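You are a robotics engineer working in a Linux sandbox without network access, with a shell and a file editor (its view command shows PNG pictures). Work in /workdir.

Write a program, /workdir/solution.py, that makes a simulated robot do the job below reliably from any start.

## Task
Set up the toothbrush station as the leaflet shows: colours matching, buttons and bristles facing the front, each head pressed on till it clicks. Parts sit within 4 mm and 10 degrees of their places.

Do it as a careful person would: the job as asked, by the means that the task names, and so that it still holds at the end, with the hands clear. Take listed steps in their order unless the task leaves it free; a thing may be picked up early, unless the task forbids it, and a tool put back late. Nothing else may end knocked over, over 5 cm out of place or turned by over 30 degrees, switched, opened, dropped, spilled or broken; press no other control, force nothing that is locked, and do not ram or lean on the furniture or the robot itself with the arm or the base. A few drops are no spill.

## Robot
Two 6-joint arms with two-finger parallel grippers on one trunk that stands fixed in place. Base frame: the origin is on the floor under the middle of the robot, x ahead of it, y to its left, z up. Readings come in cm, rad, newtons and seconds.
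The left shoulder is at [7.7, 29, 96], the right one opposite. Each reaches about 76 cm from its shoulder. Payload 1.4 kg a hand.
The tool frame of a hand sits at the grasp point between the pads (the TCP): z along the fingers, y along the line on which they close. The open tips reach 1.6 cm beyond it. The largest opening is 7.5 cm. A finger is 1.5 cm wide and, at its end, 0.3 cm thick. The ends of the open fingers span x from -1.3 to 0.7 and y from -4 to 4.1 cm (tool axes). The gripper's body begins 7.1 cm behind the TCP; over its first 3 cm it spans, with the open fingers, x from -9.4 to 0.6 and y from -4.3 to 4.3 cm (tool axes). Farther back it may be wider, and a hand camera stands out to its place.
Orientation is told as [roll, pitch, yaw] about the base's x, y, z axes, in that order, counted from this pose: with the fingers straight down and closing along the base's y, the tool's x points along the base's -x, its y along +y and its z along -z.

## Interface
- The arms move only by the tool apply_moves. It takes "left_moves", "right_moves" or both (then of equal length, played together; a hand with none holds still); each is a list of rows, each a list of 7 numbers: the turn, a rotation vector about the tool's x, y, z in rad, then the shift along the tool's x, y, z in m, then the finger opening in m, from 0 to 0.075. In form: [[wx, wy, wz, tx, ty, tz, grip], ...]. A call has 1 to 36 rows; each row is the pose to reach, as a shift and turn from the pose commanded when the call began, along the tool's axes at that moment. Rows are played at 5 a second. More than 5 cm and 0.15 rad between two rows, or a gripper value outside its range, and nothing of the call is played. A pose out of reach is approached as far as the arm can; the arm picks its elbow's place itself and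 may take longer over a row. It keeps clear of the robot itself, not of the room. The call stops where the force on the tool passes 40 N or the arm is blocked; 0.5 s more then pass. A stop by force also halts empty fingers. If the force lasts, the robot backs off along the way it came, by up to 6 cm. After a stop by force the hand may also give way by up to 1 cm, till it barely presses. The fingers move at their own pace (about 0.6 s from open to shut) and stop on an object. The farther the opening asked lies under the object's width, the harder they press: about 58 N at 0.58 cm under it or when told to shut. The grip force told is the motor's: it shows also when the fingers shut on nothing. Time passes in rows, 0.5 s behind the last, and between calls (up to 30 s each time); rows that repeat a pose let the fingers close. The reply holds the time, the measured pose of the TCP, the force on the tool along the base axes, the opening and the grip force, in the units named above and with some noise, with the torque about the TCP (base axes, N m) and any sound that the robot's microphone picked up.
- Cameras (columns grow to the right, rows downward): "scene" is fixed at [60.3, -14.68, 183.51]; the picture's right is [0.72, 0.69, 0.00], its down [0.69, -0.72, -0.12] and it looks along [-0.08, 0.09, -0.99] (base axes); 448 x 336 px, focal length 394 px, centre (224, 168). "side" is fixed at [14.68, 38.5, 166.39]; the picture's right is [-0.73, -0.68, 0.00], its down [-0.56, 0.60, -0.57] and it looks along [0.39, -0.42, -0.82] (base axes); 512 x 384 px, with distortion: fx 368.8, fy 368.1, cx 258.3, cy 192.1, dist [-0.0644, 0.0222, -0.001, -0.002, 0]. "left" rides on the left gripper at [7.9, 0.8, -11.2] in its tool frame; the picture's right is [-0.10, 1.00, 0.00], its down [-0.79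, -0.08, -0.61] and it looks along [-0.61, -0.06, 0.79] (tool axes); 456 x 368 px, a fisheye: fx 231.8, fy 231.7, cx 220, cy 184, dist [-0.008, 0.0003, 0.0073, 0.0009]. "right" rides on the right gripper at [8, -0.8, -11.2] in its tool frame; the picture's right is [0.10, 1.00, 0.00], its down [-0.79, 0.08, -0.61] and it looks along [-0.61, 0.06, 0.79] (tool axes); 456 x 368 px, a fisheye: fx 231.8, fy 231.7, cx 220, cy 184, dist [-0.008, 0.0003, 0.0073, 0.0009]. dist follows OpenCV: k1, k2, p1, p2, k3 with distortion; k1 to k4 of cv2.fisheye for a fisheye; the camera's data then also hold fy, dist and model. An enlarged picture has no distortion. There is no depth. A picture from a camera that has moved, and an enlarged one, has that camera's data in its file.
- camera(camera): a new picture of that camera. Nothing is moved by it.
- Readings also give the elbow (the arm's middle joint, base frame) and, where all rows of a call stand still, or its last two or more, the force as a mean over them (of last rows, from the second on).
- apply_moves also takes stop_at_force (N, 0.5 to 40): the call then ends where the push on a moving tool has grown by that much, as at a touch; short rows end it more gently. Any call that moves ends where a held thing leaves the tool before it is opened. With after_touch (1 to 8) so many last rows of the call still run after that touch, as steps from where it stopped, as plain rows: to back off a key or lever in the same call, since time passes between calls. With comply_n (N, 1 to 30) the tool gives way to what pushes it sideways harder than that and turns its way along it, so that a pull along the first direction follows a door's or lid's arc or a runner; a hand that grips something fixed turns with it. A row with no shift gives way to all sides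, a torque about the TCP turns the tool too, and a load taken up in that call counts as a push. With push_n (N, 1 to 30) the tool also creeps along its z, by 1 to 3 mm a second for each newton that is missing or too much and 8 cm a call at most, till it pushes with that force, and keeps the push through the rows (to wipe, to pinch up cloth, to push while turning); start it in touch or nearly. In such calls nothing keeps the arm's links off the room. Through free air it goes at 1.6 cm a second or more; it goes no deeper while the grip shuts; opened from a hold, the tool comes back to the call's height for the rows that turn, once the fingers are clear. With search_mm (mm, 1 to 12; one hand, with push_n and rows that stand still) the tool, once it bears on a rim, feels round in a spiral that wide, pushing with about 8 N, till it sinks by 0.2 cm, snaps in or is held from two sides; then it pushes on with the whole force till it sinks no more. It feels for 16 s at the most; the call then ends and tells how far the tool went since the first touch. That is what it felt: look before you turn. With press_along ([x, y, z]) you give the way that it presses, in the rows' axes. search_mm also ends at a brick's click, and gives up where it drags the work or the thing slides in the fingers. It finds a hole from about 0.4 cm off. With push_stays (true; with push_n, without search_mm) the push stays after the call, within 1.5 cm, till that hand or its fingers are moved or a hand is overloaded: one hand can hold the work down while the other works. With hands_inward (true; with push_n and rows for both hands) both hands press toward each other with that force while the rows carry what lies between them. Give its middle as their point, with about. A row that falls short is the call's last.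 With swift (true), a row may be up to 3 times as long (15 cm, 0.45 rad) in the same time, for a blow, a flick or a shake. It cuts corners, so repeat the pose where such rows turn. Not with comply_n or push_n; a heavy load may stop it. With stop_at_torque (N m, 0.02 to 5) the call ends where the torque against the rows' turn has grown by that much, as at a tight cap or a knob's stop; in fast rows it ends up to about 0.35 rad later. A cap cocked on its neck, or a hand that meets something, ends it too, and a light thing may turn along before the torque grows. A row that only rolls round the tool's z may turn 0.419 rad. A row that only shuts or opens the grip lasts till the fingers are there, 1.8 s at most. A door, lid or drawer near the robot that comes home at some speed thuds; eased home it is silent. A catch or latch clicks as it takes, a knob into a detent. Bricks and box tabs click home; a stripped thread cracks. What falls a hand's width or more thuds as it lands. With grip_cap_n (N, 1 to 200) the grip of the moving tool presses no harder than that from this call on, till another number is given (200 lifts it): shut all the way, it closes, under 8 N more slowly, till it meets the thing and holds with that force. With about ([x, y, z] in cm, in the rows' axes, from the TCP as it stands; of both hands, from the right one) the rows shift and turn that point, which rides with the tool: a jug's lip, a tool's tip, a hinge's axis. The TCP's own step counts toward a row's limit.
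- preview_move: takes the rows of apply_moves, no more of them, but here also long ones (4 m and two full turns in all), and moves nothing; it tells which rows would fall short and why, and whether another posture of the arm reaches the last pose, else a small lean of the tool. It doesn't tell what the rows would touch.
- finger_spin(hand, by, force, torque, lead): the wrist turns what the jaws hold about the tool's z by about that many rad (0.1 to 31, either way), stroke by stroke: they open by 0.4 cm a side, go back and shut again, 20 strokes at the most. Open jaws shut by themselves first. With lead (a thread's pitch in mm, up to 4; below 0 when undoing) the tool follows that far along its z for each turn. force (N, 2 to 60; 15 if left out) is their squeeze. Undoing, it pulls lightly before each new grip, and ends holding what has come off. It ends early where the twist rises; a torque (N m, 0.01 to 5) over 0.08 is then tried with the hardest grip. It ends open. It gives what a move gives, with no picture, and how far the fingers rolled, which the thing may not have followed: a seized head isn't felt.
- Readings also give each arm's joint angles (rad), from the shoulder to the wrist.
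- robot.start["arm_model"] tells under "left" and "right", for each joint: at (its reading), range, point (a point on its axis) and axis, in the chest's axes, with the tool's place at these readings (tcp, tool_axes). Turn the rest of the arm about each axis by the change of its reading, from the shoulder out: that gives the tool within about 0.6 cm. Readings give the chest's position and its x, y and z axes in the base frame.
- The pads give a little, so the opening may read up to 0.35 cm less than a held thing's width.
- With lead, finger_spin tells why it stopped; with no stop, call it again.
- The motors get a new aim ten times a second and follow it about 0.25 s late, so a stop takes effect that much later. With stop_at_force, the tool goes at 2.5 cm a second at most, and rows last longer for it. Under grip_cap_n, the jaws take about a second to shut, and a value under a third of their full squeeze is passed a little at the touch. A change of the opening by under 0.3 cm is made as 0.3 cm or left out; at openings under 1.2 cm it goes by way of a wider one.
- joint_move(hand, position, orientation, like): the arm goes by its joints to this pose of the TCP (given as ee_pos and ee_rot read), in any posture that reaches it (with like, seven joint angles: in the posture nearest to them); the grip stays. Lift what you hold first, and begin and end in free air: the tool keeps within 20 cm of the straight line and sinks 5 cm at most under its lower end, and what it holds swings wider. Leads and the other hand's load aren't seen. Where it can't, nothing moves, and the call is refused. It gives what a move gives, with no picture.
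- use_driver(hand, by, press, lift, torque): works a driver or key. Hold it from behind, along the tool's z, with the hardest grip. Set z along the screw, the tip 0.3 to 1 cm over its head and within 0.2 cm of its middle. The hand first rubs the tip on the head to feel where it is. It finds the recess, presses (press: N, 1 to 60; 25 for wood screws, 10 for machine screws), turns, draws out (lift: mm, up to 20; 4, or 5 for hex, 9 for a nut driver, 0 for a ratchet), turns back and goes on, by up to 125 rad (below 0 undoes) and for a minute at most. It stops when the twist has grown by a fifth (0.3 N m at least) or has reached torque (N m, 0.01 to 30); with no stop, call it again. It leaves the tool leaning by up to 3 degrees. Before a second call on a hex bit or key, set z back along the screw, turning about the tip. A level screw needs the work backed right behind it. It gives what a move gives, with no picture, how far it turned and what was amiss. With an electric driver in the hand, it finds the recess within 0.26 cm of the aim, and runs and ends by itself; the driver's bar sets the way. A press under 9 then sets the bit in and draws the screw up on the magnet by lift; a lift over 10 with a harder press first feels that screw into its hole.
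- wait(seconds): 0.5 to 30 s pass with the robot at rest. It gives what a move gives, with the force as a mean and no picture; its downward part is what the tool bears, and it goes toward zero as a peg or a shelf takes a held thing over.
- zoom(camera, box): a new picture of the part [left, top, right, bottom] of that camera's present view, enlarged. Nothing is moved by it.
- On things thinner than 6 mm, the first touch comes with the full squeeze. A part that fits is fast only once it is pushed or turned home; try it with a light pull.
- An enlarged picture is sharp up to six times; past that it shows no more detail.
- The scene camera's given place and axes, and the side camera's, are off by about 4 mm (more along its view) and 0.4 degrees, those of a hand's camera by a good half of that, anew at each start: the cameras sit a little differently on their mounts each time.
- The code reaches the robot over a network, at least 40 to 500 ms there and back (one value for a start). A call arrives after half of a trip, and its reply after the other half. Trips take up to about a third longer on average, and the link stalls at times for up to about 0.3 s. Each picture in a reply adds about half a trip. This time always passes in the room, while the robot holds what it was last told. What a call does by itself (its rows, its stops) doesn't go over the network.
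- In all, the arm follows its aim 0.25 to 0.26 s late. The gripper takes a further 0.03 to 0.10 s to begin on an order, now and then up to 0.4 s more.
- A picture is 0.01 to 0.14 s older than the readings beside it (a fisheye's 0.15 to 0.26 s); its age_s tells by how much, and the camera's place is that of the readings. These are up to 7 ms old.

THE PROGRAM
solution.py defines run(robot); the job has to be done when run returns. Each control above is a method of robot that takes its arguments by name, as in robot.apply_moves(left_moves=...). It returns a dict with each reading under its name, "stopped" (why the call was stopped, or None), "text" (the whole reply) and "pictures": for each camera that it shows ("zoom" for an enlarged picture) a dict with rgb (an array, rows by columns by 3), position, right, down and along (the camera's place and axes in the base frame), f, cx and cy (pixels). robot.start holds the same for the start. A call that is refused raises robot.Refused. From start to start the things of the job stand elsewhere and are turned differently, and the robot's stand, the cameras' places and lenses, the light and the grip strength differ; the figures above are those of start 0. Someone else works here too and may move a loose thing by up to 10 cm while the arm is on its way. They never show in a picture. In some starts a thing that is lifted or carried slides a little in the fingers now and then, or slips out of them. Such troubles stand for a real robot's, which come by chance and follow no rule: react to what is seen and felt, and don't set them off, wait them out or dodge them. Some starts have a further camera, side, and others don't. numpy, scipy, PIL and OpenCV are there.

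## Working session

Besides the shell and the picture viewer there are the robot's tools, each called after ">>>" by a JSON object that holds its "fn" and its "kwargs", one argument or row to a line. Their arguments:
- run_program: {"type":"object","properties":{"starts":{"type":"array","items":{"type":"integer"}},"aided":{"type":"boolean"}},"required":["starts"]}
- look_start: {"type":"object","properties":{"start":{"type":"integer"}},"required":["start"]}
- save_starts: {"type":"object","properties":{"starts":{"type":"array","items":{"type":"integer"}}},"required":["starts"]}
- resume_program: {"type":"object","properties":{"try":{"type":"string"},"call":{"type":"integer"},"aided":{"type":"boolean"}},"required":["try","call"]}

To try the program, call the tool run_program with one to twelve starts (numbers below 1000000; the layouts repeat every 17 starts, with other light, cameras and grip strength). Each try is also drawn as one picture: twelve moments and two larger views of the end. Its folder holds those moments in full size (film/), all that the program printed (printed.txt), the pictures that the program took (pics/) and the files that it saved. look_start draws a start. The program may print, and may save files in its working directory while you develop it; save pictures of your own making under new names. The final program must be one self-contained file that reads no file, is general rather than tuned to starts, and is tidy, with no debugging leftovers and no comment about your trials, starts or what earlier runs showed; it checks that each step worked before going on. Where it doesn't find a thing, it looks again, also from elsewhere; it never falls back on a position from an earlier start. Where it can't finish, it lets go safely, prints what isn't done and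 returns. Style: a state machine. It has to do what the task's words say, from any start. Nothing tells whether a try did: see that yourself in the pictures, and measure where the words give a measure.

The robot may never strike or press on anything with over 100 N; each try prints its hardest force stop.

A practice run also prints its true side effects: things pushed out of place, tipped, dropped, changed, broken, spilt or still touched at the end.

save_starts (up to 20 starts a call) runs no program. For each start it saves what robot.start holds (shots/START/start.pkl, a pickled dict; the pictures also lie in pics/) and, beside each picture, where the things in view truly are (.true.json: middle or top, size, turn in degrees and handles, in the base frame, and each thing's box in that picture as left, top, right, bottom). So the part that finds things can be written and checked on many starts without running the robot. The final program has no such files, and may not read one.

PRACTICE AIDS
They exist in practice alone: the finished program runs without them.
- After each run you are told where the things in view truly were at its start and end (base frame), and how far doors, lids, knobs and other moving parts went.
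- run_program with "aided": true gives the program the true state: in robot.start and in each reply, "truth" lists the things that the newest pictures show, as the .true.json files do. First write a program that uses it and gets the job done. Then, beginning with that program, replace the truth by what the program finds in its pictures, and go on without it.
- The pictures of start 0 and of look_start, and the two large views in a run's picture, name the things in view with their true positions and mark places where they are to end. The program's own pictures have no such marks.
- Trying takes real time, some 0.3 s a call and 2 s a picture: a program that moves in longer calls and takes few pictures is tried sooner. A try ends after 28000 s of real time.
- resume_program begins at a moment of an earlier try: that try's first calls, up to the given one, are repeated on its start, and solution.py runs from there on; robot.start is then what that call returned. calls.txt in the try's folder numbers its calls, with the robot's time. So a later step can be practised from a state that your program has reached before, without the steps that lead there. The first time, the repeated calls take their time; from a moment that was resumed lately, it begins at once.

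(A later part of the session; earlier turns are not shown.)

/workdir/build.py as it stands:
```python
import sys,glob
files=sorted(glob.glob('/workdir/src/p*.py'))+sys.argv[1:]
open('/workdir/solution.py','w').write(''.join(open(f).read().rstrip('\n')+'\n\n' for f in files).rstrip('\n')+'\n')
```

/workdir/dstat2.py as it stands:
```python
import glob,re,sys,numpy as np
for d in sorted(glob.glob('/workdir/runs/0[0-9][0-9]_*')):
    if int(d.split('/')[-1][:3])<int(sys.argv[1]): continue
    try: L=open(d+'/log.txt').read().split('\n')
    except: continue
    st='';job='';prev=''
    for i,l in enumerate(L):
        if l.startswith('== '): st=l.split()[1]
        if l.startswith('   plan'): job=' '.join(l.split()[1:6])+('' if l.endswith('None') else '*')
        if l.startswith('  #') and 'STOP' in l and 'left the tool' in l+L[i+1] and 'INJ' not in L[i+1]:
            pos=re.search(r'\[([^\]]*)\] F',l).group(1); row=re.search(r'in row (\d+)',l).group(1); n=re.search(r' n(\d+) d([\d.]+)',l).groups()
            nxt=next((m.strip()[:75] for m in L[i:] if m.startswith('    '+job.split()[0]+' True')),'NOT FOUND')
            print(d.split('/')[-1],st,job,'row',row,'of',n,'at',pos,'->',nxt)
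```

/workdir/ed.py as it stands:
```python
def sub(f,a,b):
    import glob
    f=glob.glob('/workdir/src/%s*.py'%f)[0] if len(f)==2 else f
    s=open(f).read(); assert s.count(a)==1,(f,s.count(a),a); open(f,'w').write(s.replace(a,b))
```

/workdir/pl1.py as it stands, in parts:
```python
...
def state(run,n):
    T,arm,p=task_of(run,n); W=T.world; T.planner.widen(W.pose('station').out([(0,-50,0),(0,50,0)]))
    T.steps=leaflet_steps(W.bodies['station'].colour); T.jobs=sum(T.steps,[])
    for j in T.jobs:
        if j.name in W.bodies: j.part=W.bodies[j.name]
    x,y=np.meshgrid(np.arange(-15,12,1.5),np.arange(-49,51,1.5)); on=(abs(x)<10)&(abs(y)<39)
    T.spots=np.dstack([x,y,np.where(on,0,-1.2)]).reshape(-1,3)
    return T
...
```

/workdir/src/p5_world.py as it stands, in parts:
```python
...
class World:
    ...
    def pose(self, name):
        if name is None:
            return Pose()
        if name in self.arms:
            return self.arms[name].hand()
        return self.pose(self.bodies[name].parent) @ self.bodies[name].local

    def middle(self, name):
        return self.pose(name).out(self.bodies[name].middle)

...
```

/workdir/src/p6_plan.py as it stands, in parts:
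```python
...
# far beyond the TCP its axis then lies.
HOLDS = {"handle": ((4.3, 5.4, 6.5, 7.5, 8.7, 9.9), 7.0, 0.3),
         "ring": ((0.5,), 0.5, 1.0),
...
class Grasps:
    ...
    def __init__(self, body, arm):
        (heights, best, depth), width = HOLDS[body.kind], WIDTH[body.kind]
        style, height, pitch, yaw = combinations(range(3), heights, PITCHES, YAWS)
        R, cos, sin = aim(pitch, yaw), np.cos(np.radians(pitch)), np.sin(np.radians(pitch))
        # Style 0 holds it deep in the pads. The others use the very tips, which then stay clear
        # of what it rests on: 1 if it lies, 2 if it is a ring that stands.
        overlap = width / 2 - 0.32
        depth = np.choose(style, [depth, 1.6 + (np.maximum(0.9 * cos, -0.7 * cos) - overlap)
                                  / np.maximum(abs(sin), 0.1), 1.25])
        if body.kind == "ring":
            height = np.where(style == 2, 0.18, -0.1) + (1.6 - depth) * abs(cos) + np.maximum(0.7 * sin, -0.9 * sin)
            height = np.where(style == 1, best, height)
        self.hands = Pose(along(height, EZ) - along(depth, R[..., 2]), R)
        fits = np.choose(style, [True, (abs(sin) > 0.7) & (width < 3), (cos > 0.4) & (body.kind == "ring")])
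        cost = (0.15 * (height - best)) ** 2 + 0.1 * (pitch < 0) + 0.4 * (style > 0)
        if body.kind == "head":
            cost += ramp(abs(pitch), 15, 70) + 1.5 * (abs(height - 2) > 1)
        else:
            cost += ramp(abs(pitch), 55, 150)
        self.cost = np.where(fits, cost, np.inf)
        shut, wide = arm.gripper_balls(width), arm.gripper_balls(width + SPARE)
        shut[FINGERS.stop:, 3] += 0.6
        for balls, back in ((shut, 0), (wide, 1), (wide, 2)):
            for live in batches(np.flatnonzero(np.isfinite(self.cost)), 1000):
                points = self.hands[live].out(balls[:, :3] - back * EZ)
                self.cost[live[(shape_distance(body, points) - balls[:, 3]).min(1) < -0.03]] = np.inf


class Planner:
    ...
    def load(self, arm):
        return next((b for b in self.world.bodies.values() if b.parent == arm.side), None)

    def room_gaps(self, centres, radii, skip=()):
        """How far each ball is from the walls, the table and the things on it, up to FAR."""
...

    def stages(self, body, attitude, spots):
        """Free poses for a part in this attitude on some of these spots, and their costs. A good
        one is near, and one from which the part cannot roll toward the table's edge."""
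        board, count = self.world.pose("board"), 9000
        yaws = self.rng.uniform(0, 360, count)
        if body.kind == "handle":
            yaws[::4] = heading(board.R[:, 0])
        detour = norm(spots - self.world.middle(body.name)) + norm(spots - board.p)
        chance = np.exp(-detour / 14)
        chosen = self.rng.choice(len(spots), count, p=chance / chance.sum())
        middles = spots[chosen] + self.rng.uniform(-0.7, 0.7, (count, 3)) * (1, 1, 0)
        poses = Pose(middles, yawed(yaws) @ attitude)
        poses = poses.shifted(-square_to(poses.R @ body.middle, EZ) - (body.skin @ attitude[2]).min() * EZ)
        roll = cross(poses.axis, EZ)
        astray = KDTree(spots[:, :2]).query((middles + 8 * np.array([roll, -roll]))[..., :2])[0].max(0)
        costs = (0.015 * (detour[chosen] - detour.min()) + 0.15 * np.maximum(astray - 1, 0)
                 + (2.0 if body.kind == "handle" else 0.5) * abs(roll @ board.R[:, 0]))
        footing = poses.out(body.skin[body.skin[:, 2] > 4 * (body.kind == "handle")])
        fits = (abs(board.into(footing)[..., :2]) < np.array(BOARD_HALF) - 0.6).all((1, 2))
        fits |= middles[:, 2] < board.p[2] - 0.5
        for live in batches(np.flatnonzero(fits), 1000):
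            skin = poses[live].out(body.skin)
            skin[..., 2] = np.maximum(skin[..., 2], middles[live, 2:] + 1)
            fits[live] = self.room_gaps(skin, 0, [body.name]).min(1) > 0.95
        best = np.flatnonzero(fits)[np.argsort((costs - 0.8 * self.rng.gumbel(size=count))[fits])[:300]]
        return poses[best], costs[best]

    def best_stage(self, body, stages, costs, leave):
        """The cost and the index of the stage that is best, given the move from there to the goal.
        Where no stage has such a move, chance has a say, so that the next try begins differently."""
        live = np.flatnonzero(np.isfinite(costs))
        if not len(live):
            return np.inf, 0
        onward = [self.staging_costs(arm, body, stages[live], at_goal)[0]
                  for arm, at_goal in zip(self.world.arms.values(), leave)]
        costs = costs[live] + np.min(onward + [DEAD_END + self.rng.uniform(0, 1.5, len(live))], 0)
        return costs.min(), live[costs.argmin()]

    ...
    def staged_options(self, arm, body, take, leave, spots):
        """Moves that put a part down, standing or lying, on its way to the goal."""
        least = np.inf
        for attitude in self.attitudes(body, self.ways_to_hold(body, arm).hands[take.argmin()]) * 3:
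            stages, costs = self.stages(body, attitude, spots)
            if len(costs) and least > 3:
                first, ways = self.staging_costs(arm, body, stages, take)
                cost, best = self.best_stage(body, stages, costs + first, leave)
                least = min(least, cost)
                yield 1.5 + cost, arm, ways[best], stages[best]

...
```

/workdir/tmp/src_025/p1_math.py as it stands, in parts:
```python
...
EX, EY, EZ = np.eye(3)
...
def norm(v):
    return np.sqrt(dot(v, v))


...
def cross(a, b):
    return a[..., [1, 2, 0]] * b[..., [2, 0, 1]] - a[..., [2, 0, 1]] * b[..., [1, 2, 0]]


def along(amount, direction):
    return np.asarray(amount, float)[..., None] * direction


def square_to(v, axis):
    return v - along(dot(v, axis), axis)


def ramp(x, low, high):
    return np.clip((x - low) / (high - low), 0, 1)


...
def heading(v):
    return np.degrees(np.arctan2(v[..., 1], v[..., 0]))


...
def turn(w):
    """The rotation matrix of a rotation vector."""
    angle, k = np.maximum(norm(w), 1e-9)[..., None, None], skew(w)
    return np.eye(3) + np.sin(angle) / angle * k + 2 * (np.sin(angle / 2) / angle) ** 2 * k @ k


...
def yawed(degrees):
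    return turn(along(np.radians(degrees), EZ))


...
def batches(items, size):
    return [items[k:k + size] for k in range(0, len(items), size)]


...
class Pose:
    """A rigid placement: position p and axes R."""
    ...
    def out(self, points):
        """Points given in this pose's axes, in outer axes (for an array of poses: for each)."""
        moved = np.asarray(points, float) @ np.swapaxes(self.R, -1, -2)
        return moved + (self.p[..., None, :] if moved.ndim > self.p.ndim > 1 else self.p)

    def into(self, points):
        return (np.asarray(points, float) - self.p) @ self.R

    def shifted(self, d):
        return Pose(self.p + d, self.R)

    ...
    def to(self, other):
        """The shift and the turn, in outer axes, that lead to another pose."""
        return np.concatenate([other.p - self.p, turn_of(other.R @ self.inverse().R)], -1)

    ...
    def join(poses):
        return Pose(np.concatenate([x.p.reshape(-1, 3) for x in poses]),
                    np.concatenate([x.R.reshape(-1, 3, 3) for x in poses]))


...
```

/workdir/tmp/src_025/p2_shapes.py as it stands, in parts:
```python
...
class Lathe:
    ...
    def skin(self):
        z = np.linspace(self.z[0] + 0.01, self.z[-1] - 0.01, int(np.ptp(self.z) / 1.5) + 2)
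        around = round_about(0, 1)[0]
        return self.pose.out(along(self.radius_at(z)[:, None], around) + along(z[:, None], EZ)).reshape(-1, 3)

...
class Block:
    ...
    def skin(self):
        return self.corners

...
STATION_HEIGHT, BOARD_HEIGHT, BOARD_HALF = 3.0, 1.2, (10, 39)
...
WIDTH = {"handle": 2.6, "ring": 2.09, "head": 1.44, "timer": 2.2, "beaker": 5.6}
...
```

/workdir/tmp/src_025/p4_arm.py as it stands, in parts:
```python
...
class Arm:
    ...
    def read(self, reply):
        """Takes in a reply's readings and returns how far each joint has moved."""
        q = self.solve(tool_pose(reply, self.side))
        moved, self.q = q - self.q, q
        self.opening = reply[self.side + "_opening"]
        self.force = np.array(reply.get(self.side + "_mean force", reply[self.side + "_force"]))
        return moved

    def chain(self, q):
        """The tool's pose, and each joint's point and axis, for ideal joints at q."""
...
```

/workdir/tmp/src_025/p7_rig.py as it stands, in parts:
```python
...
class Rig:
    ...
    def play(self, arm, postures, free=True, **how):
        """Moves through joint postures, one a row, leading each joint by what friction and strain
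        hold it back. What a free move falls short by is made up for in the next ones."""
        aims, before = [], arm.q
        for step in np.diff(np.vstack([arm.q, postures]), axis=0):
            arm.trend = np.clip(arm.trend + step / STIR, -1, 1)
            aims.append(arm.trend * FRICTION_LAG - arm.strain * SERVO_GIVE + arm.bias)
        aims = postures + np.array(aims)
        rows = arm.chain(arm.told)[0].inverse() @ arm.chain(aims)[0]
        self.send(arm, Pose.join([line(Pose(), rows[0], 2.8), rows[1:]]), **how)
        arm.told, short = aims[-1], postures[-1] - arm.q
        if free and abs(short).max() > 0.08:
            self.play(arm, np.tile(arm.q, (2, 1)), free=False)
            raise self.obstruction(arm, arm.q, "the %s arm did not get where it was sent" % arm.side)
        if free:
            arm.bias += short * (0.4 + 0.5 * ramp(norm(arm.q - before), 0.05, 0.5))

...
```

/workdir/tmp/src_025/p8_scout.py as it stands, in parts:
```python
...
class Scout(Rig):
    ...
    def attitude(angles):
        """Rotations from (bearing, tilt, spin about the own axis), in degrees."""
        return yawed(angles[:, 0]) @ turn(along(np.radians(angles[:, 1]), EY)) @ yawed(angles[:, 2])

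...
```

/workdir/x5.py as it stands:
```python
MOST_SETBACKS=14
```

```bash
cd /workdir; cat > fq.py <<'EOF'
import pickle,sys,numpy as np
np.set_printoptions(precision=3,suppress=True,linewidth=200)
d=sys.argv[1]; F=pickle.load(open(d+'/forces.pkl','rb')); S=pickle.load(open(d+'/start.pkl','rb'))
print(np.array(S['arm_model']['left']['range'])[[0,1,3,4,5,6]].T)
for f in F:
    if int(sys.argv[2])<=f[0]<=int(sys.argv[3]): print(f[0],f[1][0],'cmd',f[2],'q',f[3],'diff',f[2]-f[3],f[4],f[6])
EOF
python3 fq.py runs/026_start3 203 214; python3 fq.py runs/026_start3 369 374; grep -n "plan pH" runs/026_start3/log.txt;  grep -n "plan tH" runs/026_start3/log.txt; grep -v "^      off" runs/026_start3/log.txt | grep -B24  "did not get" | head -16| cut -c1-200 | sed -E 's/ [a-zA-Z-]+:[0-9.]+\/[0-9]+\/[0-9]+//g; s/\{.head pan.*//'
```

```text
[[-2.583 -1.536  0.035 -1.536  0.035 -2.059]
 [ 3.019  2.059  3.054  1.536  3.107  2.059]]
204 r cmd [ 0.689  1.242  0.478  0.866  0.404 -1.025] q [ 0.689  1.237  0.484  0.855  0.404 -1.018] diff [-0.     0.005 -0.007  0.01   0.001 -0.007] [-0.5, -1.1, -0.9] [0.04, 0.04, 0.05]
208 r cmd [ 0.695  1.25   0.459  0.845  0.391 -1.028] q [ 0.695  1.279  0.395  0.885  0.405 -1.027] diff [ 0.    -0.028  0.064 -0.039 -0.014 -0.001] [-2.0, -2.0, -0.3] [-0.02, -0.01, 0.01]
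212 r cmd [ 0.696  1.232  0.49   0.83   0.39  -1.013] q [ 0.696  1.269  0.413  0.876  0.406 -1.023] diff [-0.    -0.037  0.076 -0.046 -0.016  0.011] [0.7, 0.9, -0.4] [-0.01, -0.04, -0.01]
213 r cmd [ 0.695  1.222  0.523  0.81   0.388 -1.012] q [ 0.697  1.21   0.566  0.789  0.405 -1.005] diff [-0.002  0.012 -0.043  0.021 -0.017 -0.007] [2.0, 0.7, -0.9] [-0.01, 0.0, -0.02]
214 r cmd [ 0.697  1.184  0.612  0.757  0.39  -0.995] q [ 0.696  1.202  0.589  0.777  0.396 -1.006] diff [ 0.    -0.018  0.024 -0.02  -0.005  0.011] [3.1, 1.7, 0.3] [0.0, -0.06, -0.01]
[[-2.583 -1.536  0.035 -1.536  0.035 -2.059]
 [ 3.019  2.059  3.054  1.536  3.107  2.059]]
369 l cmd [-0.251  0.665  1.879  0.847  0.347 -1.858] q [-0.255  0.653  1.888  0.839  0.356 -1.874] diff [ 0.004  0.012 -0.009  0.008 -0.009  0.016] [0.2, 0.8, -0.2] [0.05, -0.01, -0.02]
370 l cmd [-0.25   0.673  1.88   0.837  0.352 -1.858] q [-0.25   0.661  1.884  0.832  0.36  -1.87 ] diff [ 0.     0.011 -0.004  0.005 -0.008  0.012] [-0.5, 1.2, 0.3] [0.03, -0.07, -0.01]
371 l cmd [-0.251  0.68   1.882  0.829  0.341 -1.871] q [-0.251  0.663  1.898  0.81   0.351 -1.87 ] diff [-0.     0.017 -0.016  0.019 -0.01  -0.001] [0.4, 1.5, 2.3] [0.18, 0.03, -0.01]
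372 l cmd [-0.249  0.669  1.893  0.809  0.335 -1.868] q [-0.251  0.663  1.897  0.809  0.351 -1.871] diff [ 0.003  0.006 -0.005 -0.    -0.016  0.003] [-0.7, 0.6, 2.7] [0.14, 0.02, -0.01]
373 l cmd [-0.249  0.669  1.893  0.809  0.335 -1.868] q [-0.251  0.664  1.899  0.808  0.345 -1.873] diff [ 0.003  0.006 -0.006  0.001 -0.01   0.005] [-0.6, 0.1, 0.7] [0.06, 0.01, 0.0]
128:   plan pH left h4.7 p65 y20 None
189:   plan pH left h10.0 p85 y-240 (array([18.05, 25.79, 75.19]), array([ 0.79, -0.62,  0.  ]))
241:   plan pH right h6.9 p65 y-200 None
362:   plan pH left h7.7 p55 y-60 None
392:   plan tH left h10.1 p75 y20 None
452:   plan tH left h6.6 p70 y-260 None
558:   plan tH left h10.2 p25 y-60 None
  #196 t437 r n1 d0.00 g0.00 {'seconds': 0.7} [42.78 19.29 88.34] F [-0.6  1.4  0.5] op 2.48 30.1  
v061 #197 r f279 hand 0.15 0.36 *station:0.86/2/184 *pH:0.76/2/45 pH d[-0.4  0.6  0.5] T[ 0 -1 42] yaw -69/-4 tilt 1/4
v062 #198 l f379 hand 0.04 0.26 *station:0.93/1/176 *pH:0.75/6/75 pH d[  0.2   1.1 -24.9] T[ 0  1 17] yaw -3/-4 tilt 4/4
   misfit [0.04 1.95 4.21] [ 0.11  0.44 19.47] doubt 1.61  True
== CARRY #198 pH cpu90 real382
  #199 t442 r n3 d1.75 g0.00  [43.23 18.28 89.31] F [ 0.6  2.  -0.4] op 2.48 29.4  
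  #200 t443 l n3 d0.46 g3.80  [32.67 20.24 86.01] F [ 0.3 -0.8 -1.2] op 3.8 0.0  
== ALIGN #200 pH cpu90 real385
  #201 t445 r n1 d0.00 g0.00 {'seconds': 0.7} [43.21 18.27 89.3 ] F [0.4 2.4 1. ] op 2.48 28.8  
v063 #202 r f313 hand 0.06 0.08 *station:1.00/1/155 *pH:0.95/3/81 pH d[ -1.3   2.5 -15.5] T[-1  1  1] yaw -1/-1 tilt 1/2
v064 #203 l f399 hand 0.07 0.17 *station:1.00/2/179 *pH:0.94/3/130 pH d[ 1.  -1.5 -1.3] T[0 0 0] yaw -0/-1 tilt 2/2
  #204 t449 r n6 d1.56 g0.00  [43.06 18.46 90.99] F [-0.5 -1.1 -0.9] op 2.48 29.4  
  #205 t450 r n1 d0.00 g0.00 {'seconds': 0.7} [43.04 18.41 91.01] F [-2.3 -2.2 -0.9] op 2.48 29.1  
v065 #206 r f332 hand 0.24 0.28 *station:1.00/3/101 *pH:0.98/1/97 pH d[ 1.4 -1.8 -0. ] T[0 0 0] yaw -1/-2 tilt 1/1
v066 #207 l f407 hand 0.01 0.04 *station:0.99/1/183 *pH:0.99/2/133 pH d[ 0.4 -0.6 -0. ] T[0 0 0] yaw -0/-2 tilt 1/1
  #208 t454 r n4 d0.76 g0.00  [43.22 19.   91.28] F [-2.  -2.  -0.3] op 2.48 29.9  
```

```bash
cd /workdir; python3 - <<'EOF'
from ed import sub
s=open('src/p6_plan.py').read()
a=s.index('    def stages(self, body, attitude, spots):'); b=s.index('    def best_stage(')
new='''    def detour(self, body, points):
        return norm(points - self.world.middle(body.name)) + norm(points - self.world.pose("board").p)

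    def flat_poses(self, body, attitude, spots, count):
        """Poses of a part in this attitude on some of these spots: on the table, or well on the board."""
        board, chance = self.world.pose("board"), np.exp(-self.detour(body, spots) / 14)
        places = self.rng.choice(spots, count, p=chance / chance.sum())
        yaws = self.rng.uniform(0, 360, count)
        if body.kind == "handle":
            yaws[::4] = heading(board.R[:, 0])
        poses = Pose(places + self.rng.uniform(-0.7, 0.7, (count, 3)) * (1, 1, 0), yawed(yaws) @ attitude)
        poses = poses.shifted(-square_to(poses.R @ body.middle, EZ) - (body.skin @ attitude[2]).min() * EZ)
        footing = board.into(poses.out(body.skin[::5]))[..., :2]
        return poses[(abs(footing) < np.array(BOARD_HALF) - 0.6).all((1, 2)) | (places[:, 2] < board.p[2] - 0.5)]

    def leaning_poses(self, attitude, count):
        """Poses of a handle that lies with its foot on the table and its neck on the board's front edge."""
        neck, y = self.rng.uniform((8.6, 3 - BOARD_HALF[1]), (10.2, BOARD_HALF[1] - 3), (count, 2)).T
        R = turn(along(-np.arcsin(BOARD_HEIGHT / neck), EY)) @ attitude
        over_edge = along(y, EY) + (-BOARD_HALF[0], 0, WIDTH["handle"] / 2)
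        return self.world.pose("board") @ Pose(over_edge - along(neck, R[..., 2]), R)

    def stages(self, body, attitude, spots):
        """Free poses for a part in this attitude, and their costs. A good one is near, and one
        from which the part cannot roll toward the table's edge."""
        poses, firm = self.flat_poses(body, attitude, spots, 9000), KDTree(spots[:, :2])
        if body.kind == "handle":
            poses = Pose.join([poses, self.leaning_poses(attitude, 1500)])
        middles, roll = poses.out(body.middle), cross(poses.axis, EZ)
        astray = firm.query((middles + 8 * np.array([roll, -roll]))[..., :2])[0].max(0)
        costs = (0.015 * self.detour(body, middles) + 0.15 * np.maximum(astray - 1, 0)
                 + (3.0 if body.kind == "handle" else 0.5) * abs(roll @ self.world.pose("board").R[:, 0]))
        fits = firm.query(poses.p[:, :2])[0] < 6.5
        for live in batches(np.flatnonzero(fits), 1000):
            fits[live] = self.room_gaps(poses[live].out(body.skin) + EZ, 0, [body.name]).min(1) > 0.97
        best = np.flatnonzero(fits)[np.argsort((costs - 0.8 * self.rng.gumbel(size=len(costs)))[fits])[:300]]
        return poses[best], costs[best]

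'''
open('src/p6_plan.py','w').write(s[:a]+new+s[b:])
sub('p6','''"handle": ((4.3, 5.4, 6.5, 7.5, 8.7, 9.9), 7.0, 0.3),''','''"handle": ((1.3, 2.8, 4.3, 5.4, 6.5, 7.5, 8.7, 9.9, 11.3), 7.0, 0.3),''')
sub('p6','''            cost += ramp(abs(pitch), 55, 150)
''','''            cost += ramp(abs(pitch), 55, 150) + 2.0 * (body.kind == "handle") * (abs(height - best) > 3.5)
''')
sub('p6','''if len(costs) and least > 3:''','''if len(costs) and least > 3.5:''')
sub('p7','''        arm.told, short = aims[-1], postures[-1] - arm.q
        if free and abs(short).max() > 0.08:
''','''        arm.told, short = aims[-1], postures[-1] - arm.q
        miss = arm.chain(arm.q)[0].to(arm.chain(postures[-1])[0])
        if free and (norm(miss[:3]) > 2.5 or norm(miss[3:]) > 0.09):
''')
EOF
grep -n "def join" -A6 src/p1_math.py; grep -n "def skin" -A8 src/p2_shapes.py; sed -i 's/x,y=np.meshgrid(np.arange(-15,12,1.5),np.arange(-49,51,1.5))/x,y=np.meshgrid(np.arange(-14.5,15,1.5),np.arange(-49,51,1.5))/' pl1.py; python3 pl6.py 26:0 26:8 26:11
```

```text
156:    def join(poses):
157-        return Pose(np.concatenate([x.p.reshape(-1, 3) for x in poses]),
158-                    np.concatenate([x.R.reshape(-1, 3, 3) for x in poses]))
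159-
160-
161-def lever(origin, point, axes=np.eye(3)):
162-    """Maps a twist about origin, given along axes, to the twist about point."""
116:    def skin(self):
117-        z = np.linspace(self.z[0] + 0.01, self.z[-1] - 0.01, int(np.ptp(self.z) / 1.5) + 2)
118-        around = round_about(0, 1)[0]
119-        return self.pose.out(along(self.radius_at(z)[:, None], around) + along(z[:, None], EZ)).reshape(-1, 3)
120-
121-    def probes(self, colour):
122-        """Points within its stretches of this colour, and points just outside it."""
123-        around = round_about(0, 1)[0][::2]
124-        inner, outer = [], [(self.z[0] - 0.7) * EZ, (self.z[-1] + 0.7) * EZ] * 2
--
164:    def skin(self):
165-        return self.corners
166-
167-    def hides(self, points, eye, margin):
168-        way = eye - points
169-        way = np.where(abs(way) < 1e-9, 1e-9, way)
170-        margin = min(margin, -0.05)
171-        a, b = (self.low - margin - points) / way, (self.high + margin - points) / way
172-        first, last = np.minimum(a, b).max(1), np.maximum(a, b).min(1)
26:0 [52.13 -0.82 75.02]
pink handle left h5.4 p90 y0 (array([33.4 , 15.17, 75.12]), array([0.99, 0.01, 0.14])) open 4.8 14.0s
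      board coords [-10.47  16.2    1.23]
pink handle left h6.6 p75 y0 None open 4.8 2.2s
teal handle left h5.4 p90 y0 (array([33.  , 16.58, 75.12]), array([0.99, 0.01, 0.13])) open 4.8 6.1s
      board coords [-10.85  17.61   1.19]
teal handle left h5.5 p70 y0 None open 4.8 2.0s
yellow handle left h9.9 p90 y10 None open 4.8 1.8s
26:8 [57.57 -1.61 75.06]
pink handle left h5.3 p100 y0 (array([38.84, 15.89, 75.16]), array([0.99, 0.  , 0.14])) open 4.8 10.1s
      board coords [-10.65  17.51   1.21]
pink handle left h6.6 p75 y0 None open 4.8 2.0s
teal handle left h5.3 p100 y0 (array([37.49, 15.59, 75.16]), array([0.99, 0.  , 0.12])) open 4.8 5.8s
      board coords [-11.98  17.21   1.06]
teal handle left h6.6 p75 y0 None open 4.8 1.6s
yellow handle left h5.3 p100 y0 (array([39.04, 16.04, 75.16]), array([0.99, 0.  , 0.14])) open 4.8 3.4s
      board coords [-10.46  17.66   1.24]
yellow handle left h6.6 p75 y-10 None open 4.8 1.7s
26:11 [51.7  13.97 74.98]
pink handle left h5.4 p90 y0 (array([32.35, 31.67, 75.09]), array([0.99, 0.01, 0.13])) open 4.8 8.0s
      board coords [-11.15  17.82   1.15]
pink handle left h7.6 p70 y0 None open 4.8 1.3s
teal handle left h5.3 p95 y0 (array([31.6 , 31.26, 75.09]), array([0.99, 0.01, 0.12])) open 4.8 4.4s
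      board coords [-11.89  17.42   1.07]
teal handle left h6.6 p70 y0 None open 4.8 1.1s
yellow handle left h5.4 p90 y10 (array([32.81, 31.59, 75.09]), array([0.99, 0.01, 0.14])) open 4.8 3.8s
      board coords [-10.7   17.74   1.2 ]
yellow handle left h5.5 p70 y10 None open 4.8 1.3s
```

```bash
cd /workdir; python3 build.py dev.py x5.py; python3 -c "import ast;ast.parse(open('solution.py').read())"
```

```text
(no output)
```

>>> {"fn": "run_program", "kwargs": {
  "starts": [51,52,53,55,56,57,58,59,60,62,64,66],
  "aided": true
}}

```text
start 51: the program ran to its end; ended at 1092 s after 700 calls; force stops 0; side effects: none; picture: runs/027_start51/film.png
truly, at the start (base frame, cm): toothbrush handle middle [53.0, 26.4, 77.0], turned -90.0 degrees; name ring middle [47.0, -19.5, 76.5], turned -90.0 degrees; toothbrush handle middle [53.0, 20.2, 77.0], turned -90.0 degrees; name ring middle [59.0, -19.5, 76.5], turned -90.0 degrees; toothbrush handle middle [53.0, 32.6, 77.0], turned -90.0 degrees; name ring middle [53.0, -19.5, 76.5], turned -90.0 degrees; sand timer middle [64.8, -32.9, 78.3], turned -176.0 degrees; rinsing beaker middle [49.3, -31.9, 79.6], turned -19.0 degrees; brush head middle [58.8, -26.0, 78.9], turned -80.0 degrees; brush head middle [52.8, -26.0, 78.9], turned -98.0 degrees; brush head middle [46.8, -26.0, 78.9], turned -86.0 degrees; toothbrush station middle [52.0, -1.0, 76.7], turned -90.0 degrees; toothbrush board middle [53.0, -1.0, 75.4], turned -90.0 degrees
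truly, at the end (base frame, cm): toothbrush handle middle [52.7, 9.5, 84.3], turned -91.0 degrees; name ring middle [52.7, 9.5, 90.1], turned -152.0 degrees; toothbrush handle middle [52.6, 4.3, 84.3], turned -89.0 degrees; name ring middle [52.6, 4.3, 90.1], turned -69.0 degrees; toothbrush handle middle [52.7, -0.9, 84.3], turned -91.0 degrees; name ring middle [52.7, -0.9, 90.1], turned -43.0 degrees; sand timer middle [52.7, -5.5, 80.5], turned -106.0 degrees; rinsing beaker middle [52.7, -11.0, 80.6], turned 75.0 degrees; brush head middle [52.5, -0.9, 94.2], turned -91.0 degrees; brush head middle [52.4, 4.3, 94.2], turned -95.0 degrees; brush head middle [52.5, 9.5, 94.2], turned -93.0 degrees; bathroom door middle [5.0, 66.9, 99.9], turned to 0.0 degrees (shut 0.0, open 100.0)
truly, parts that move: bathroom door turns from 0 (shut) to 100 (open) degrees: 0 at the start, 0 to 0 on the way, 0 at the end
The station is set up.

start 52: the program ran to its end; ended at 1075 s after 721 calls; force stops 0; side effects: none; picture: runs/027_start52/film.png
truly, at the start (base frame, cm): toothbrush handle middle [48.0, 36.4, 77.0], turned -90.0 degrees; name ring middle [42.0, -9.5, 76.5], turned -90.0 degrees; toothbrush handle middle [48.0, 30.2, 77.0], turned -90.0 degrees; name ring middle [54.0, -9.5, 76.5], turned -90.0 degrees; toothbrush handle middle [48.0, 42.6, 77.0], turned -90.0 degrees; name ring middle [48.0, -9.5, 76.5], turned -90.0 degrees; sand timer middle [35.4, -26.5, 78.3], turned 125.0 degrees; rinsing beaker middle [65.9, -30.4, 76.7], turned 87.0 degrees; brush head middle [53.8, -16.0, 78.9], turned -80.0 degrees; brush head middle [47.8, -16.0, 78.9], turned -98.0 degrees; brush head middle [41.8, -16.0, 78.9], turned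 -86.0 degrees; toothbrush station middle [47.0, 9.0, 76.7], turned -90.0 degrees; toothbrush board middle [48.0, 9.0, 75.4], turned -90.0 degrees
truly, at the end (base frame, cm): toothbrush handle middle [47.7, 19.5, 84.3], turned -90.0 degrees; name ring middle [47.7, 19.5, 90.1], turned 1.0 degrees; toothbrush handle middle [47.6, 14.3, 84.3], turned -91.0 degrees; name ring middle [47.6, 14.3, 90.1], turned -43.0 degrees; toothbrush handle middle [47.5, 9.1, 84.3], turned -90.0 degrees; name ring middle [47.5, 9.0, 90.1], turned -154.0 degrees; sand timer middle [47.5, 4.5, 80.5], turned -86.0 degrees; rinsing beaker middle [47.5, -1.1, 80.6], turned -172.0 degrees; brush head middle [47.3, 9.1, 94.2], turned -87.0 degrees; brush head middle [47.4, 14.3, 94.2], turned -93.0 degrees; brush head middle [47.5, 19.5, 94.2], turned -93.0 degrees
The station is set up.

start 53: the program ran to its end; ended at 1428 s after 708 calls; force stops 0; side effects: none; picture: runs/027_start53/film.png
truly, at the start (base frame, cm): toothbrush handle middle [48.0, 36.4, 77.0], turned -90.0 degrees; name ring middle [42.0, -9.5, 76.5], turned -90.0 degrees; toothbrush handle middle [48.0, 30.2, 77.0], turned -90.0 degrees; name ring middle [54.0, -9.5, 76.5], turned -90.0 degrees; toothbrush handle middle [48.0, 42.6, 77.0], turned -90.0 degrees; name ring middle [48.0, -9.5, 76.5], turned -90.0 degrees; sand timer middle [62.6, -9.9, 75.1], turned 91.0 degrees; rinsing beaker middle [46.9, -24.1, 79.6], turned 69.0 degrees; brush head middle [53.8, -16.0, 78.9], turned -80.0 degrees; brush head middle [47.8, -16.0, 78.9], turned -98.0 degrees; brush head middle [41.8, -16.0, 78.9], turned -86.0 degrees; toothbrush station middle [47.0, 9.0, 76.7], turned -90.0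 degrees; toothbrush board middle [48.0, 9.0, 75.4], turned -90.0 degrees; toothbrush leaflet middle [76.2, 17.2, 87.3], turned -70.0 degrees
truly, at the end (base frame, cm): toothbrush handle middle [47.5, 19.5, 84.3], turned -91.0 degrees; name ring middle [47.6, 19.5, 90.1], turned -75.0 degrees; toothbrush handle middle [47.6, 14.4, 84.3], turned -90.0 degrees; name ring middle [47.6, 14.4, 90.1], turned -128.0 degrees; toothbrush handle middle [47.6, 9.1, 84.3], turned -90.0 degrees; name ring middle [47.6, 9.2, 90.1], turned -129.0 degrees; sand timer middle [47.7, 4.5, 80.5], turned -149.0 degrees; rinsing beaker middle [47.7, -1.0, 80.6], turned 100.0 degrees; brush head middle [47.4, 9.1, 94.2], turned -88.0 degrees; brush head middle [47.4, 14.4, 94.2], turned -90.0 degrees; brush head middle [47.3, 19.5, 94.2], turned -88.0 degrees; bathroom door middle [0.0, 76.9, 99.9], turned to 0.0 degrees (shut 0.0, open 100.0)
truly, parts that move: bathroom door turns from 0 (shut) to 100 (open) degrees: 0 at the start, 0 to 0 on the way, 0 at the end
Setback: there is no clear path for the right arm
The station is set up.

start 55: the program ran to its end; ended at 1392 s after 745 calls; force stops 0; side effects: none; picture: runs/027_start55/film.png
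truly, at the start (base frame, cm): toothbrush handle middle [53.0, 26.4, 77.0], turned -90.0 degrees; name ring middle [47.0, -19.5, 76.5], turned -90.0 degrees; toothbrush handle middle [53.0, 20.2, 77.0], turned -90.0 degrees; name ring middle [59.0, -19.5, 76.5], turned -90.0 degrees; toothbrush handle middle [53.0, 32.6, 77.0], turned -90.0 degrees; name ring middle [53.0, -19.5, 76.5], turned -90.0 degrees; sand timer middle [68.0, -27.9, 75.1], turned 89.0 degrees; rinsing beaker middle [38.8, -26.3, 78.4], turned 46.0 degrees; brush head middle [58.8, -26.0, 78.9], turned -80.0 degrees; brush head middle [52.8, -26.0, 78.9], turned -98.0 degrees; brush head middle [46.8, -26.0, 78.9], turned -86.0 degrees; toothbrush station middle [52.0, -1.0, 76.7], turned -90.0 degrees; toothbrush board middle [53.0, -1.0, 75.4], turned -90.0 degrees
truly, at the end (base frame, cm): toothbrush handle middle [52.6, 9.5, 84.3], turned -91.0 degrees; name ring middle [52.6, 9.6, 90.1], turned -150.0 degrees; toothbrush handle middle [52.6, 4.2, 84.3], turned -89.0 degrees; name ring middle [52.6, 4.2, 90.1], turned -14.0 degrees; toothbrush handle middle [52.6, -0.8, 84.3], turned -90.0 degrees; name ring middle [52.6, -0.8, 90.1], turned -13.0 degrees; sand timer middle [68.0, -27.9, 75.1], turned 89.0 degrees; rinsing beaker middle [38.8, -26.3, 78.4], turned 46.0 degrees; brush head middle [58.8, -26.0, 78.9], turned -80.0 degrees; brush head middle [52.8, -26.0, 78.9], turned -98.0 degrees; brush head middle [46.6, 54.9, 74.8], turned 121.0 degrees; bathroom door middle [5.0, 66.9, 99.9], turned to 0.0 degrees (shut 0.0, open 100.0)
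truly, parts that move: bathroom door turns from 0 (shut) to 100 (open) degrees: 0 at the start, 0 to 0 on the way, 0 at the end
Setback: stopped in row 8 (left hand): the held thing left the tool; the commanded pose is now the measured one
Setback: stopped in row 8 (left hand): the held thing left the tool; the commanded pose is now the measured one
Setback: stopped in row 15 (right hand): the held thing left the tool; the commanded pose is now the measured one
Not done: head for the teal handle, head for the pink handle, head for the yellow handle, timer, beaker

start 56: the program ran to its end; ended at 980 s after 649 calls; force stops 0; side effects: none; picture: runs/027_start56/film.png
truly, at the start (base frame, cm): toothbrush handle middle [43.0, 36.4, 77.0], turned -90.0 degrees; name ring middle [37.0, -9.5, 76.5], turned -90.0 degrees; toothbrush handle middle [43.0, 30.2, 77.0], turned -90.0 degrees; name ring middle [49.0, -9.5, 76.5], turned -90.0 degrees; toothbrush handle middle [43.0, 42.6, 77.0], turned -90.0 degrees; name ring middle [43.0, -9.5, 76.5], turned -90.0 degrees; sand timer middle [29.3, -24.0, 78.3], turned 11.0 degrees; rinsing beaker middle [36.8, -23.9, 79.6], turned 150.0 degrees; brush head middle [48.8, -16.0, 78.9], turned -80.0 degrees; brush head middle [42.8, -16.0, 78.9], turned -98.0 degrees; brush head middle [36.8, -16.0, 78.9], turned -86.0 degrees; toothbrush station middle [42.0, 9.0, 76.7], turned -90.0 degrees; toothbrush board middle [43.0, 9.0, 75.4], turned -90.0 degrees
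truly, at the end (base frame, cm): toothbrush handle middle [42.7, 19.5, 84.3], turned -90.0 degrees; name ring middle [42.7, 19.5, 90.1], turned -5.0 degrees; toothbrush handle middle [42.6, 14.3, 84.3], turned -91.0 degrees; name ring middle [42.6, 14.3, 90.1], turned -115.0 degrees; toothbrush handle middle [42.7, 9.1, 84.3], turned -90.0 degrees; name ring middle [42.7, 9.1, 90.1], turned -52.0 degrees; sand timer middle [42.7, 4.5, 80.5], turned 151.0 degrees; rinsing beaker middle [42.6, -1.0, 80.6], turned 166.0 degrees; brush head middle [42.4, 9.1, 94.2], turned -93.0 degrees; brush head middle [42.4, 14.3, 94.2], turned -92.0 degrees; brush head middle [42.5, 19.5, 94.2], turned -89.0 degrees; toothbrush station middle [42.0, 9.0, 76.7], turned -90.0 degrees
The station is set up.

start 57: the program ran to its end; ended at 1056 s after 686 calls; force stops 0; side effects: none; picture: runs/027_start57/film.png
truly, at the start (base frame, cm): toothbrush handle middle [43.0, 36.4, 77.0], turned -90.0 degrees; name ring middle [37.0, -9.5, 76.5], turned -90.0 degrees; toothbrush handle middle [43.0, 30.2, 77.0], turned -90.0 degrees; name ring middle [49.0, -9.5, 76.5], turned -90.0 degrees; toothbrush handle middle [43.0, 42.6, 77.0], turned -90.0 degrees; name ring middle [43.0, -9.5, 76.5], turned -90.0 degrees; sand timer middle [41.5, -24.4, 79.5], turned -146.0 degrees; rinsing beaker middle [59.9, -13.0, 78.4], turned -173.0 degrees; brush head middle [48.8, -16.0, 78.9], turned -80.0 degrees; brush head middle [42.8, -16.0, 78.9], turned -98.0 degrees; brush head middle [36.8, -16.0, 78.9], turned -86.0 degrees; toothbrush station middle [42.0, 9.0, 76.7], turned -90.0 degrees; toothbrush board middle [43.0, 9.0, 75.4], turned -90.0 degrees
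truly, at the end (base frame, cm): toothbrush handle middle [42.7, 19.5, 84.3], turned -90.0 degrees; name ring middle [42.7, 19.5, 90.1], turned -82.0 degrees; toothbrush handle middle [42.6, 14.3, 84.3], turned -87.0 degrees; name ring middle [42.6, 14.3, 90.1], turned -154.0 degrees; toothbrush handle middle [42.7, 9.1, 84.3], turned -91.0 degrees; name ring middle [42.7, 9.2, 90.1], turned -136.0 degrees; sand timer middle [42.6, 4.6, 80.5], turned 13.0 degrees; rinsing beaker middle [42.6, -0.9, 80.6], turned -135.0 degrees; brush head middle [42.5, 9.1, 94.2], turned -87.0 degrees; brush head middle [42.4, 14.3, 94.2], turned -93.0 degrees; brush head middle [42.5, 19.5, 94.2], turned -91.0 degrees
Setback: the yellow handle is not where it was
The station is set up.

start 58: the program ran to its end; ended at 1097 s after 728 calls; force stops 0; side effects: none; picture: runs/027_start58/film.png
truly, at the start (base frame, cm): toothbrush handle middle [48.0, 26.4, 77.0], turned -90.0 degrees; name ring middle [42.0, -19.5, 76.5], turned -90.0 degrees; toothbrush handle middle [48.0, 20.2, 77.0], turned -90.0 degrees; name ring middle [54.0, -19.5, 76.5], turned -90.0 degrees; toothbrush handle middle [48.0, 32.6, 77.0], turned -90.0 degrees; name ring middle [48.0, -19.5, 76.5], turned -90.0 degrees; sand timer middle [34.2, -31.4, 78.3], turned -40.0 degrees; rinsing beaker middle [66.8, -29.3, 76.7], turned -84.0 degrees; brush head middle [53.8, -26.0, 78.9], turned -80.0 degrees; brush head middle [47.8, -26.0, 78.9], turned -98.0 degrees; brush head middle [41.8, -26.0, 78.9], turned -86.0 degrees; toothbrush station middle [47.0, -1.0, 76.7], turned -90.0 degrees; toothbrush board middle [48.0, -1.0, 75.4], turned -90.0 degrees
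truly, at the end (base frame, cm): toothbrush handle middle [47.7, 9.5, 84.3], turned -90.0 degrees; name ring middle [47.7, 9.5, 90.1], turned -8.0 degrees; toothbrush handle middle [47.7, 4.3, 84.3], turned -90.0 degrees; name ring middle [47.6, 4.3, 90.1], turned -45.0 degrees; toothbrush handle middle [47.7, -0.9, 84.3], turned -91.0 degrees; name ring middle [47.7, -0.9, 90.1], turned -37.0 degrees; sand timer middle [47.6, -5.5, 80.5], turned 120.0 degrees; rinsing beaker middle [47.7, -11.0, 80.6], turned -50.0 degrees; brush head middle [47.5, -0.9, 94.2], turned -90.0 degrees; brush head middle [47.5, 4.3, 94.2], turned -90.0 degrees; brush head middle [47.5, 9.5, 94.2], turned -90.0 degrees; bathroom door middle [0.0, 66.9, 99.9], turned to 0.0 degrees (shut 0.0, open 100.0)
truly, parts that move: bathroom door turns from 0 (shut) to 100 (open) degrees: 0 at the start, 0 to 0 on the way, 0 at the end
Setback: stopped in row 2 (left hand): the held thing left the tool; the commanded pose is now the measured one
Setback: the ring for the teal handle is not where it was
The station is set up.

start 59: the program ran to its end; ended at 1703 s after 866 calls; force stops 1, the hardest at 44 N; side effects: none; picture: runs/027_start59/film.png
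truly, at the start (base frame, cm): toothbrush handle middle [58.0, 26.4, 77.0], turned -90.0 degrees; name ring middle [52.0, -19.5, 76.5], turned -90.0 degrees; toothbrush handle middle [58.0, 20.2, 77.0], turned -90.0 degrees; name ring middle [64.0, -19.5, 76.5], turned -90.0 degrees; toothbrush handle middle [58.0, 32.6, 77.0], turned -90.0 degrees; name ring middle [58.0, -19.5, 76.5], turned -90.0 degrees; sand timer middle [44.5, -29.0, 78.3], turned 19.0 degrees; rinsing beaker middle [65.6, -34.2, 79.6], turned 5.0 degrees; brush head middle [63.8, -26.0, 78.9], turned -80.0 degrees; brush head middle [57.8, -26.0, 78.9], turned -98.0 degrees; brush head middle [51.8, -26.0, 78.9], turned -86.0 degrees; bathroom door middle [10.0, 66.9, 99.9], turned to 0.0 degrees (shut 0.0, open 100.0)
truly, at the end (base frame, cm): toothbrush handle middle [57.6, 9.5, 84.3], turned -90.0 degrees; name ring middle [57.7, 9.5, 90.1], turned -56.0 degrees; toothbrush handle middle [57.6, 4.3, 84.3], turned -90.0 degrees; name ring middle [57.6, 4.3, 90.1], turned -41.0 degrees; toothbrush handle middle [57.6, -0.9, 84.3], turned -90.0 degrees; name ring middle [57.6, -0.9, 90.1], turned -112.0 degrees; sand timer middle [57.7, -5.4, 80.5], turned 145.0 degrees; rinsing beaker middle [57.6, -10.9, 80.6], turned 102.0 degrees; brush head middle [57.4, -1.0, 94.2], turned -85.0 degrees; brush head middle [57.4, 4.3, 94.2], turned -96.0 degrees; brush head middle [57.4, 9.5, 94.2], turned -84.0 degrees; bathroom door middle [10.0, 66.9, 99.9], turned to 0.0 degrees (shut 0.0, open 100.0)
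truly, parts that move: bathroom door turns from 0 (shut) to 100 (open) degrees: 0 at the start, 0 to 0 on the way, 0 at the end
Setback: stopped in row 7 (right hand): the held thing left the tool; the commanded pose is now the measured one
Setback: stopped in row 9 (right hand): the force on the tool passed its limit at 44 N (the readings are from after the stop); the commanded pose is now the measured one
The station is set up.

start 60: the program ran to its end; ended at 997 s after 642 calls; force stops 0; side effects: none; picture: runs/027_start60/film.png
truly, at the start (base frame, cm): toothbrush handle middle [48.0, 26.4, 77.0], turned -90.0 degrees; name ring middle [42.0, -19.5, 76.5], turned -90.0 degrees; toothbrush handle middle [48.0, 20.2, 77.0], turned -90.0 degrees; name ring middle [54.0, -19.5, 76.5], turned -90.0 degrees; toothbrush handle middle [48.0, 32.6, 77.0], turned -90.0 degrees; name ring middle [48.0, -19.5, 76.5], turned -90.0 degrees; sand timer middle [60.3, -21.7, 78.3], turned -4.0 degrees; rinsing beaker middle [38.6, -32.1, 79.6], turned 14.0 degrees; brush head middle [53.8, -26.0, 78.9], turned -80.0 degrees; brush head middle [47.8, -26.0, 78.9], turned -98.0 degrees; brush head middle [41.8, -26.0, 78.9], turned -86.0 degrees; toothbrush station middle [47.0, -1.0, 76.7], turned -90.0 degrees; toothbrush board middle [48.0, -1.0, 75.4], turned -90.0 degrees
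truly, at the end (base frame, cm): toothbrush handle middle [47.6, 9.5, 84.3], turned -90.0 degrees; name ring middle [47.6, 9.5, 90.1], turned -27.0 degrees; toothbrush handle middle [47.6, 4.2, 84.3], turned -90.0 degrees; name ring middle [47.5, 4.2, 90.1], turned -25.0 degrees; toothbrush handle middle [47.6, -1.0, 84.3], turned -90.0 degrees; name ring middle [47.7, -1.0, 90.1], turned -55.0 degrees; sand timer middle [47.7, -5.5, 80.5], turned 85.0 degrees; rinsing beaker middle [47.5, -11.0, 80.6], turned 129.0 degrees; brush head middle [47.4, -1.0, 94.2], turned -92.0 degrees; brush head middle [47.4, 4.2, 94.2], turned -89.0 degrees; brush head middle [47.4, 9.5, 94.2], turned -92.0 degrees; bathroom door middle [0.0, 66.9, 99.9], turned to 0.0 degrees (shut 0.0, open 100.0)
truly, parts that move: bathroom door turns from 0 (shut) to 100 (open) degrees: 0 at the start, 0 to 0 on the way, 0 at the end
The station is set up.

start 62: the program ran to its end; ended at 1313 s after 774 calls; force stops 0; side effects: none; picture: runs/027_start62/film.png
truly, at the start (base frame, cm): toothbrush handle middle [53.0, 41.4, 77.0], turned -90.0 degrees; name ring middle [47.0, -4.5, 76.5], turned -90.0 degrees; toothbrush handle middle [53.0, 35.2, 77.0], turned -90.0 degrees; name ring middle [59.0, -4.5, 76.5], turned -90.0 degrees; toothbrush handle middle [53.0, 47.6, 77.0], turned -90.0 degrees; name ring middle [53.0, -4.5, 76.5], turned -90.0 degrees; sand timer middle [38.7, -8.3, 75.1], turned -90.0 degrees; rinsing beaker middle [51.4, -16.6, 79.6], turned -103.0 degrees; brush head middle [58.8, -11.0, 78.9], turned -80.0 degrees; brush head middle [52.8, -11.0, 78.9], turned -98.0 degrees; brush head middle [46.8, -11.0, 78.9], turned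 -86.0 degrees; toothbrush station middle [52.0, 14.0, 76.7], turned -90.0 degrees; toothbrush board middle [53.0, 14.0, 75.4], turned -90.0 degrees
truly, at the end (base frame, cm): toothbrush handle middle [52.7, 24.5, 84.3], turned -90.0 degrees; name ring middle [52.7, 24.5, 90.1], turned -89.0 degrees; toothbrush handle middle [52.6, 19.3, 84.3], turned -91.0 degrees; name ring middle [52.6, 19.3, 90.1], turned -137.0 degrees; toothbrush handle middle [52.6, 14.1, 84.3], turned -90.0 degrees; name ring middle [52.6, 14.1, 90.1], turned -142.0 degrees; sand timer middle [52.7, 9.4, 80.5], turned 91.0 degrees; rinsing beaker middle [52.6, 4.1, 80.6], turned 2.0 degrees; brush head middle [52.4, 14.1, 94.2], turned -88.0 degrees; brush head middle [52.4, 19.3, 94.2], turned -93.0 degrees; brush head middle [52.5, 24.5, 94.2], turned -92.0 degrees
The station is set up.

start 64: the program ran to its end; ended at 1192 s after 700 calls; force stops 0; side effects: none; picture: runs/027_start64/film.png
truly, at the start (base frame, cm): toothbrush handle middle [43.0, 36.4, 77.0], turned -90.0 degrees; name ring middle [37.0, -9.5, 76.5], turned -90.0 degrees; toothbrush handle middle [43.0, 30.2, 77.0], turned -90.0 degrees; name ring middle [49.0, -9.5, 76.5], turned -90.0 degrees; toothbrush handle middle [43.0, 42.6, 77.0], turned -90.0 degrees; name ring middle [43.0, -9.5, 76.5], turned -90.0 degrees; sand timer middle [45.1, -25.7, 79.5], turned -46.0 degrees; rinsing beaker middle [34.0, -22.2, 79.6], turned -36.0 degrees; brush head middle [48.8, -16.0, 78.9], turned -80.0 degrees; brush head middle [42.8, -16.0, 78.9], turned -98.0 degrees; brush head middle [36.8, -16.0, 78.9], turned -86.0 degrees; toothbrush station middle [42.0, 9.0, 76.7], turned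 -90.0 degrees; toothbrush board middle [43.0, 9.0, 75.4], turned -90.0 degrees; toothbrush leaflet middle [67.1, 20.6, 87.3], turned -95.0 degrees
truly, at the end (base frame, cm): toothbrush handle middle [42.7, 19.5, 84.3], turned -89.0 degrees; name ring middle [42.7, 19.5, 90.1], turned -104.0 degrees; toothbrush handle middle [42.7, 14.3, 84.3], turned -91.0 degrees; name ring middle [42.7, 14.3, 90.1], turned -115.0 degrees; toothbrush handle middle [42.7, 9.2, 84.3], turned -88.0 degrees; name ring middle [42.7, 9.2, 90.1], turned -66.0 degrees; sand timer middle [42.7, 4.4, 80.5], turned 24.0 degrees; rinsing beaker middle [42.7, -1.0, 80.6], turned 60.0 degrees; brush head middle [42.5, 9.2, 94.2], turned -93.0 degrees; brush head middle [42.5, 14.3, 94.2], turned -93.0 degrees; brush head middle [42.5, 19.5, 94.2], turned -89.0 degrees
The station is set up.

start 66: the program ran to its end; ended at 1328 s after 881 calls; force stops 0; side effects: none; picture: runs/027_start66/film.png
truly, at the start (base frame, cm): toothbrush handle middle [53.0, 26.4, 77.0], turned -90.0 degrees; name ring middle [47.0, -19.5, 76.5], turned -90.0 degrees; toothbrush handle middle [53.0, 20.2, 77.0], turned -90.0 degrees; name ring middle [59.0, -19.5, 76.5], turned -90.0 degrees; toothbrush handle middle [53.0, 32.6, 77.0], turned -90.0 degrees; name ring middle [53.0, -19.5, 76.5], turned -90.0 degrees; sand timer middle [49.2, -30.7, 79.5], turned -98.0 degrees; rinsing beaker middle [40.1, -34.1, 78.4], turned 12.0 degrees; brush head middle [58.8, -26.0, 78.9], turned -80.0 degrees; brush head middle [52.8, -26.0, 78.9], turned -98.0 degrees; brush head middle [46.8, -26.0, 78.9], turned -86.0 degrees; toothbrush station middle [52.0, -1.0, 76.7], turned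 -90.0 degrees; toothbrush board middle [53.0, -1.0, 75.4], turned -90.0 degrees
truly, at the end (base frame, cm): toothbrush handle middle [52.6, 9.5, 84.3], turned -90.0 degrees; name ring middle [52.7, 9.5, 90.1], turned -56.0 degrees; toothbrush handle middle [52.6, 4.2, 84.3], turned -91.0 degrees; name ring middle [52.6, 4.2, 90.1], turned -44.0 degrees; toothbrush handle middle [52.7, -1.0, 84.3], turned -89.0 degrees; name ring middle [52.7, -1.0, 90.1], turned -29.0 degrees; sand timer middle [52.6, -5.4, 80.5], turned -16.0 degrees; rinsing beaker middle [52.7, -10.9, 80.6], turned 141.0 degrees; brush head middle [52.5, -1.0, 94.2], turned -93.0 degrees; brush head middle [52.4, 4.3, 94.2], turned -95.0 degrees; brush head middle [52.4, 9.5, 94.2], turned -92.0 degrees; bathroom door middle [5.0, 66.9, 99.9], turned to 0.0 degrees (shut 0.0, open 100.0)
truly, parts that move: bathroom door turns from 0 (shut) to 100 (open) degrees: 0 at the start, 0 to 0 on the way, 0 at the end
Setback: stopped in row 7 (left hand): the held thing left the tool; the commanded pose is now the measured one
Setback: the fingers did not shut on the yellow handle
Setback: the fingers did not shut on the yellow handle
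Setback: stopped in row 9 (right hand): the held thing left the tool; the commanded pose is now the measured one
Setback: the ring for the pink handle is not where it was
The station is set up.
```

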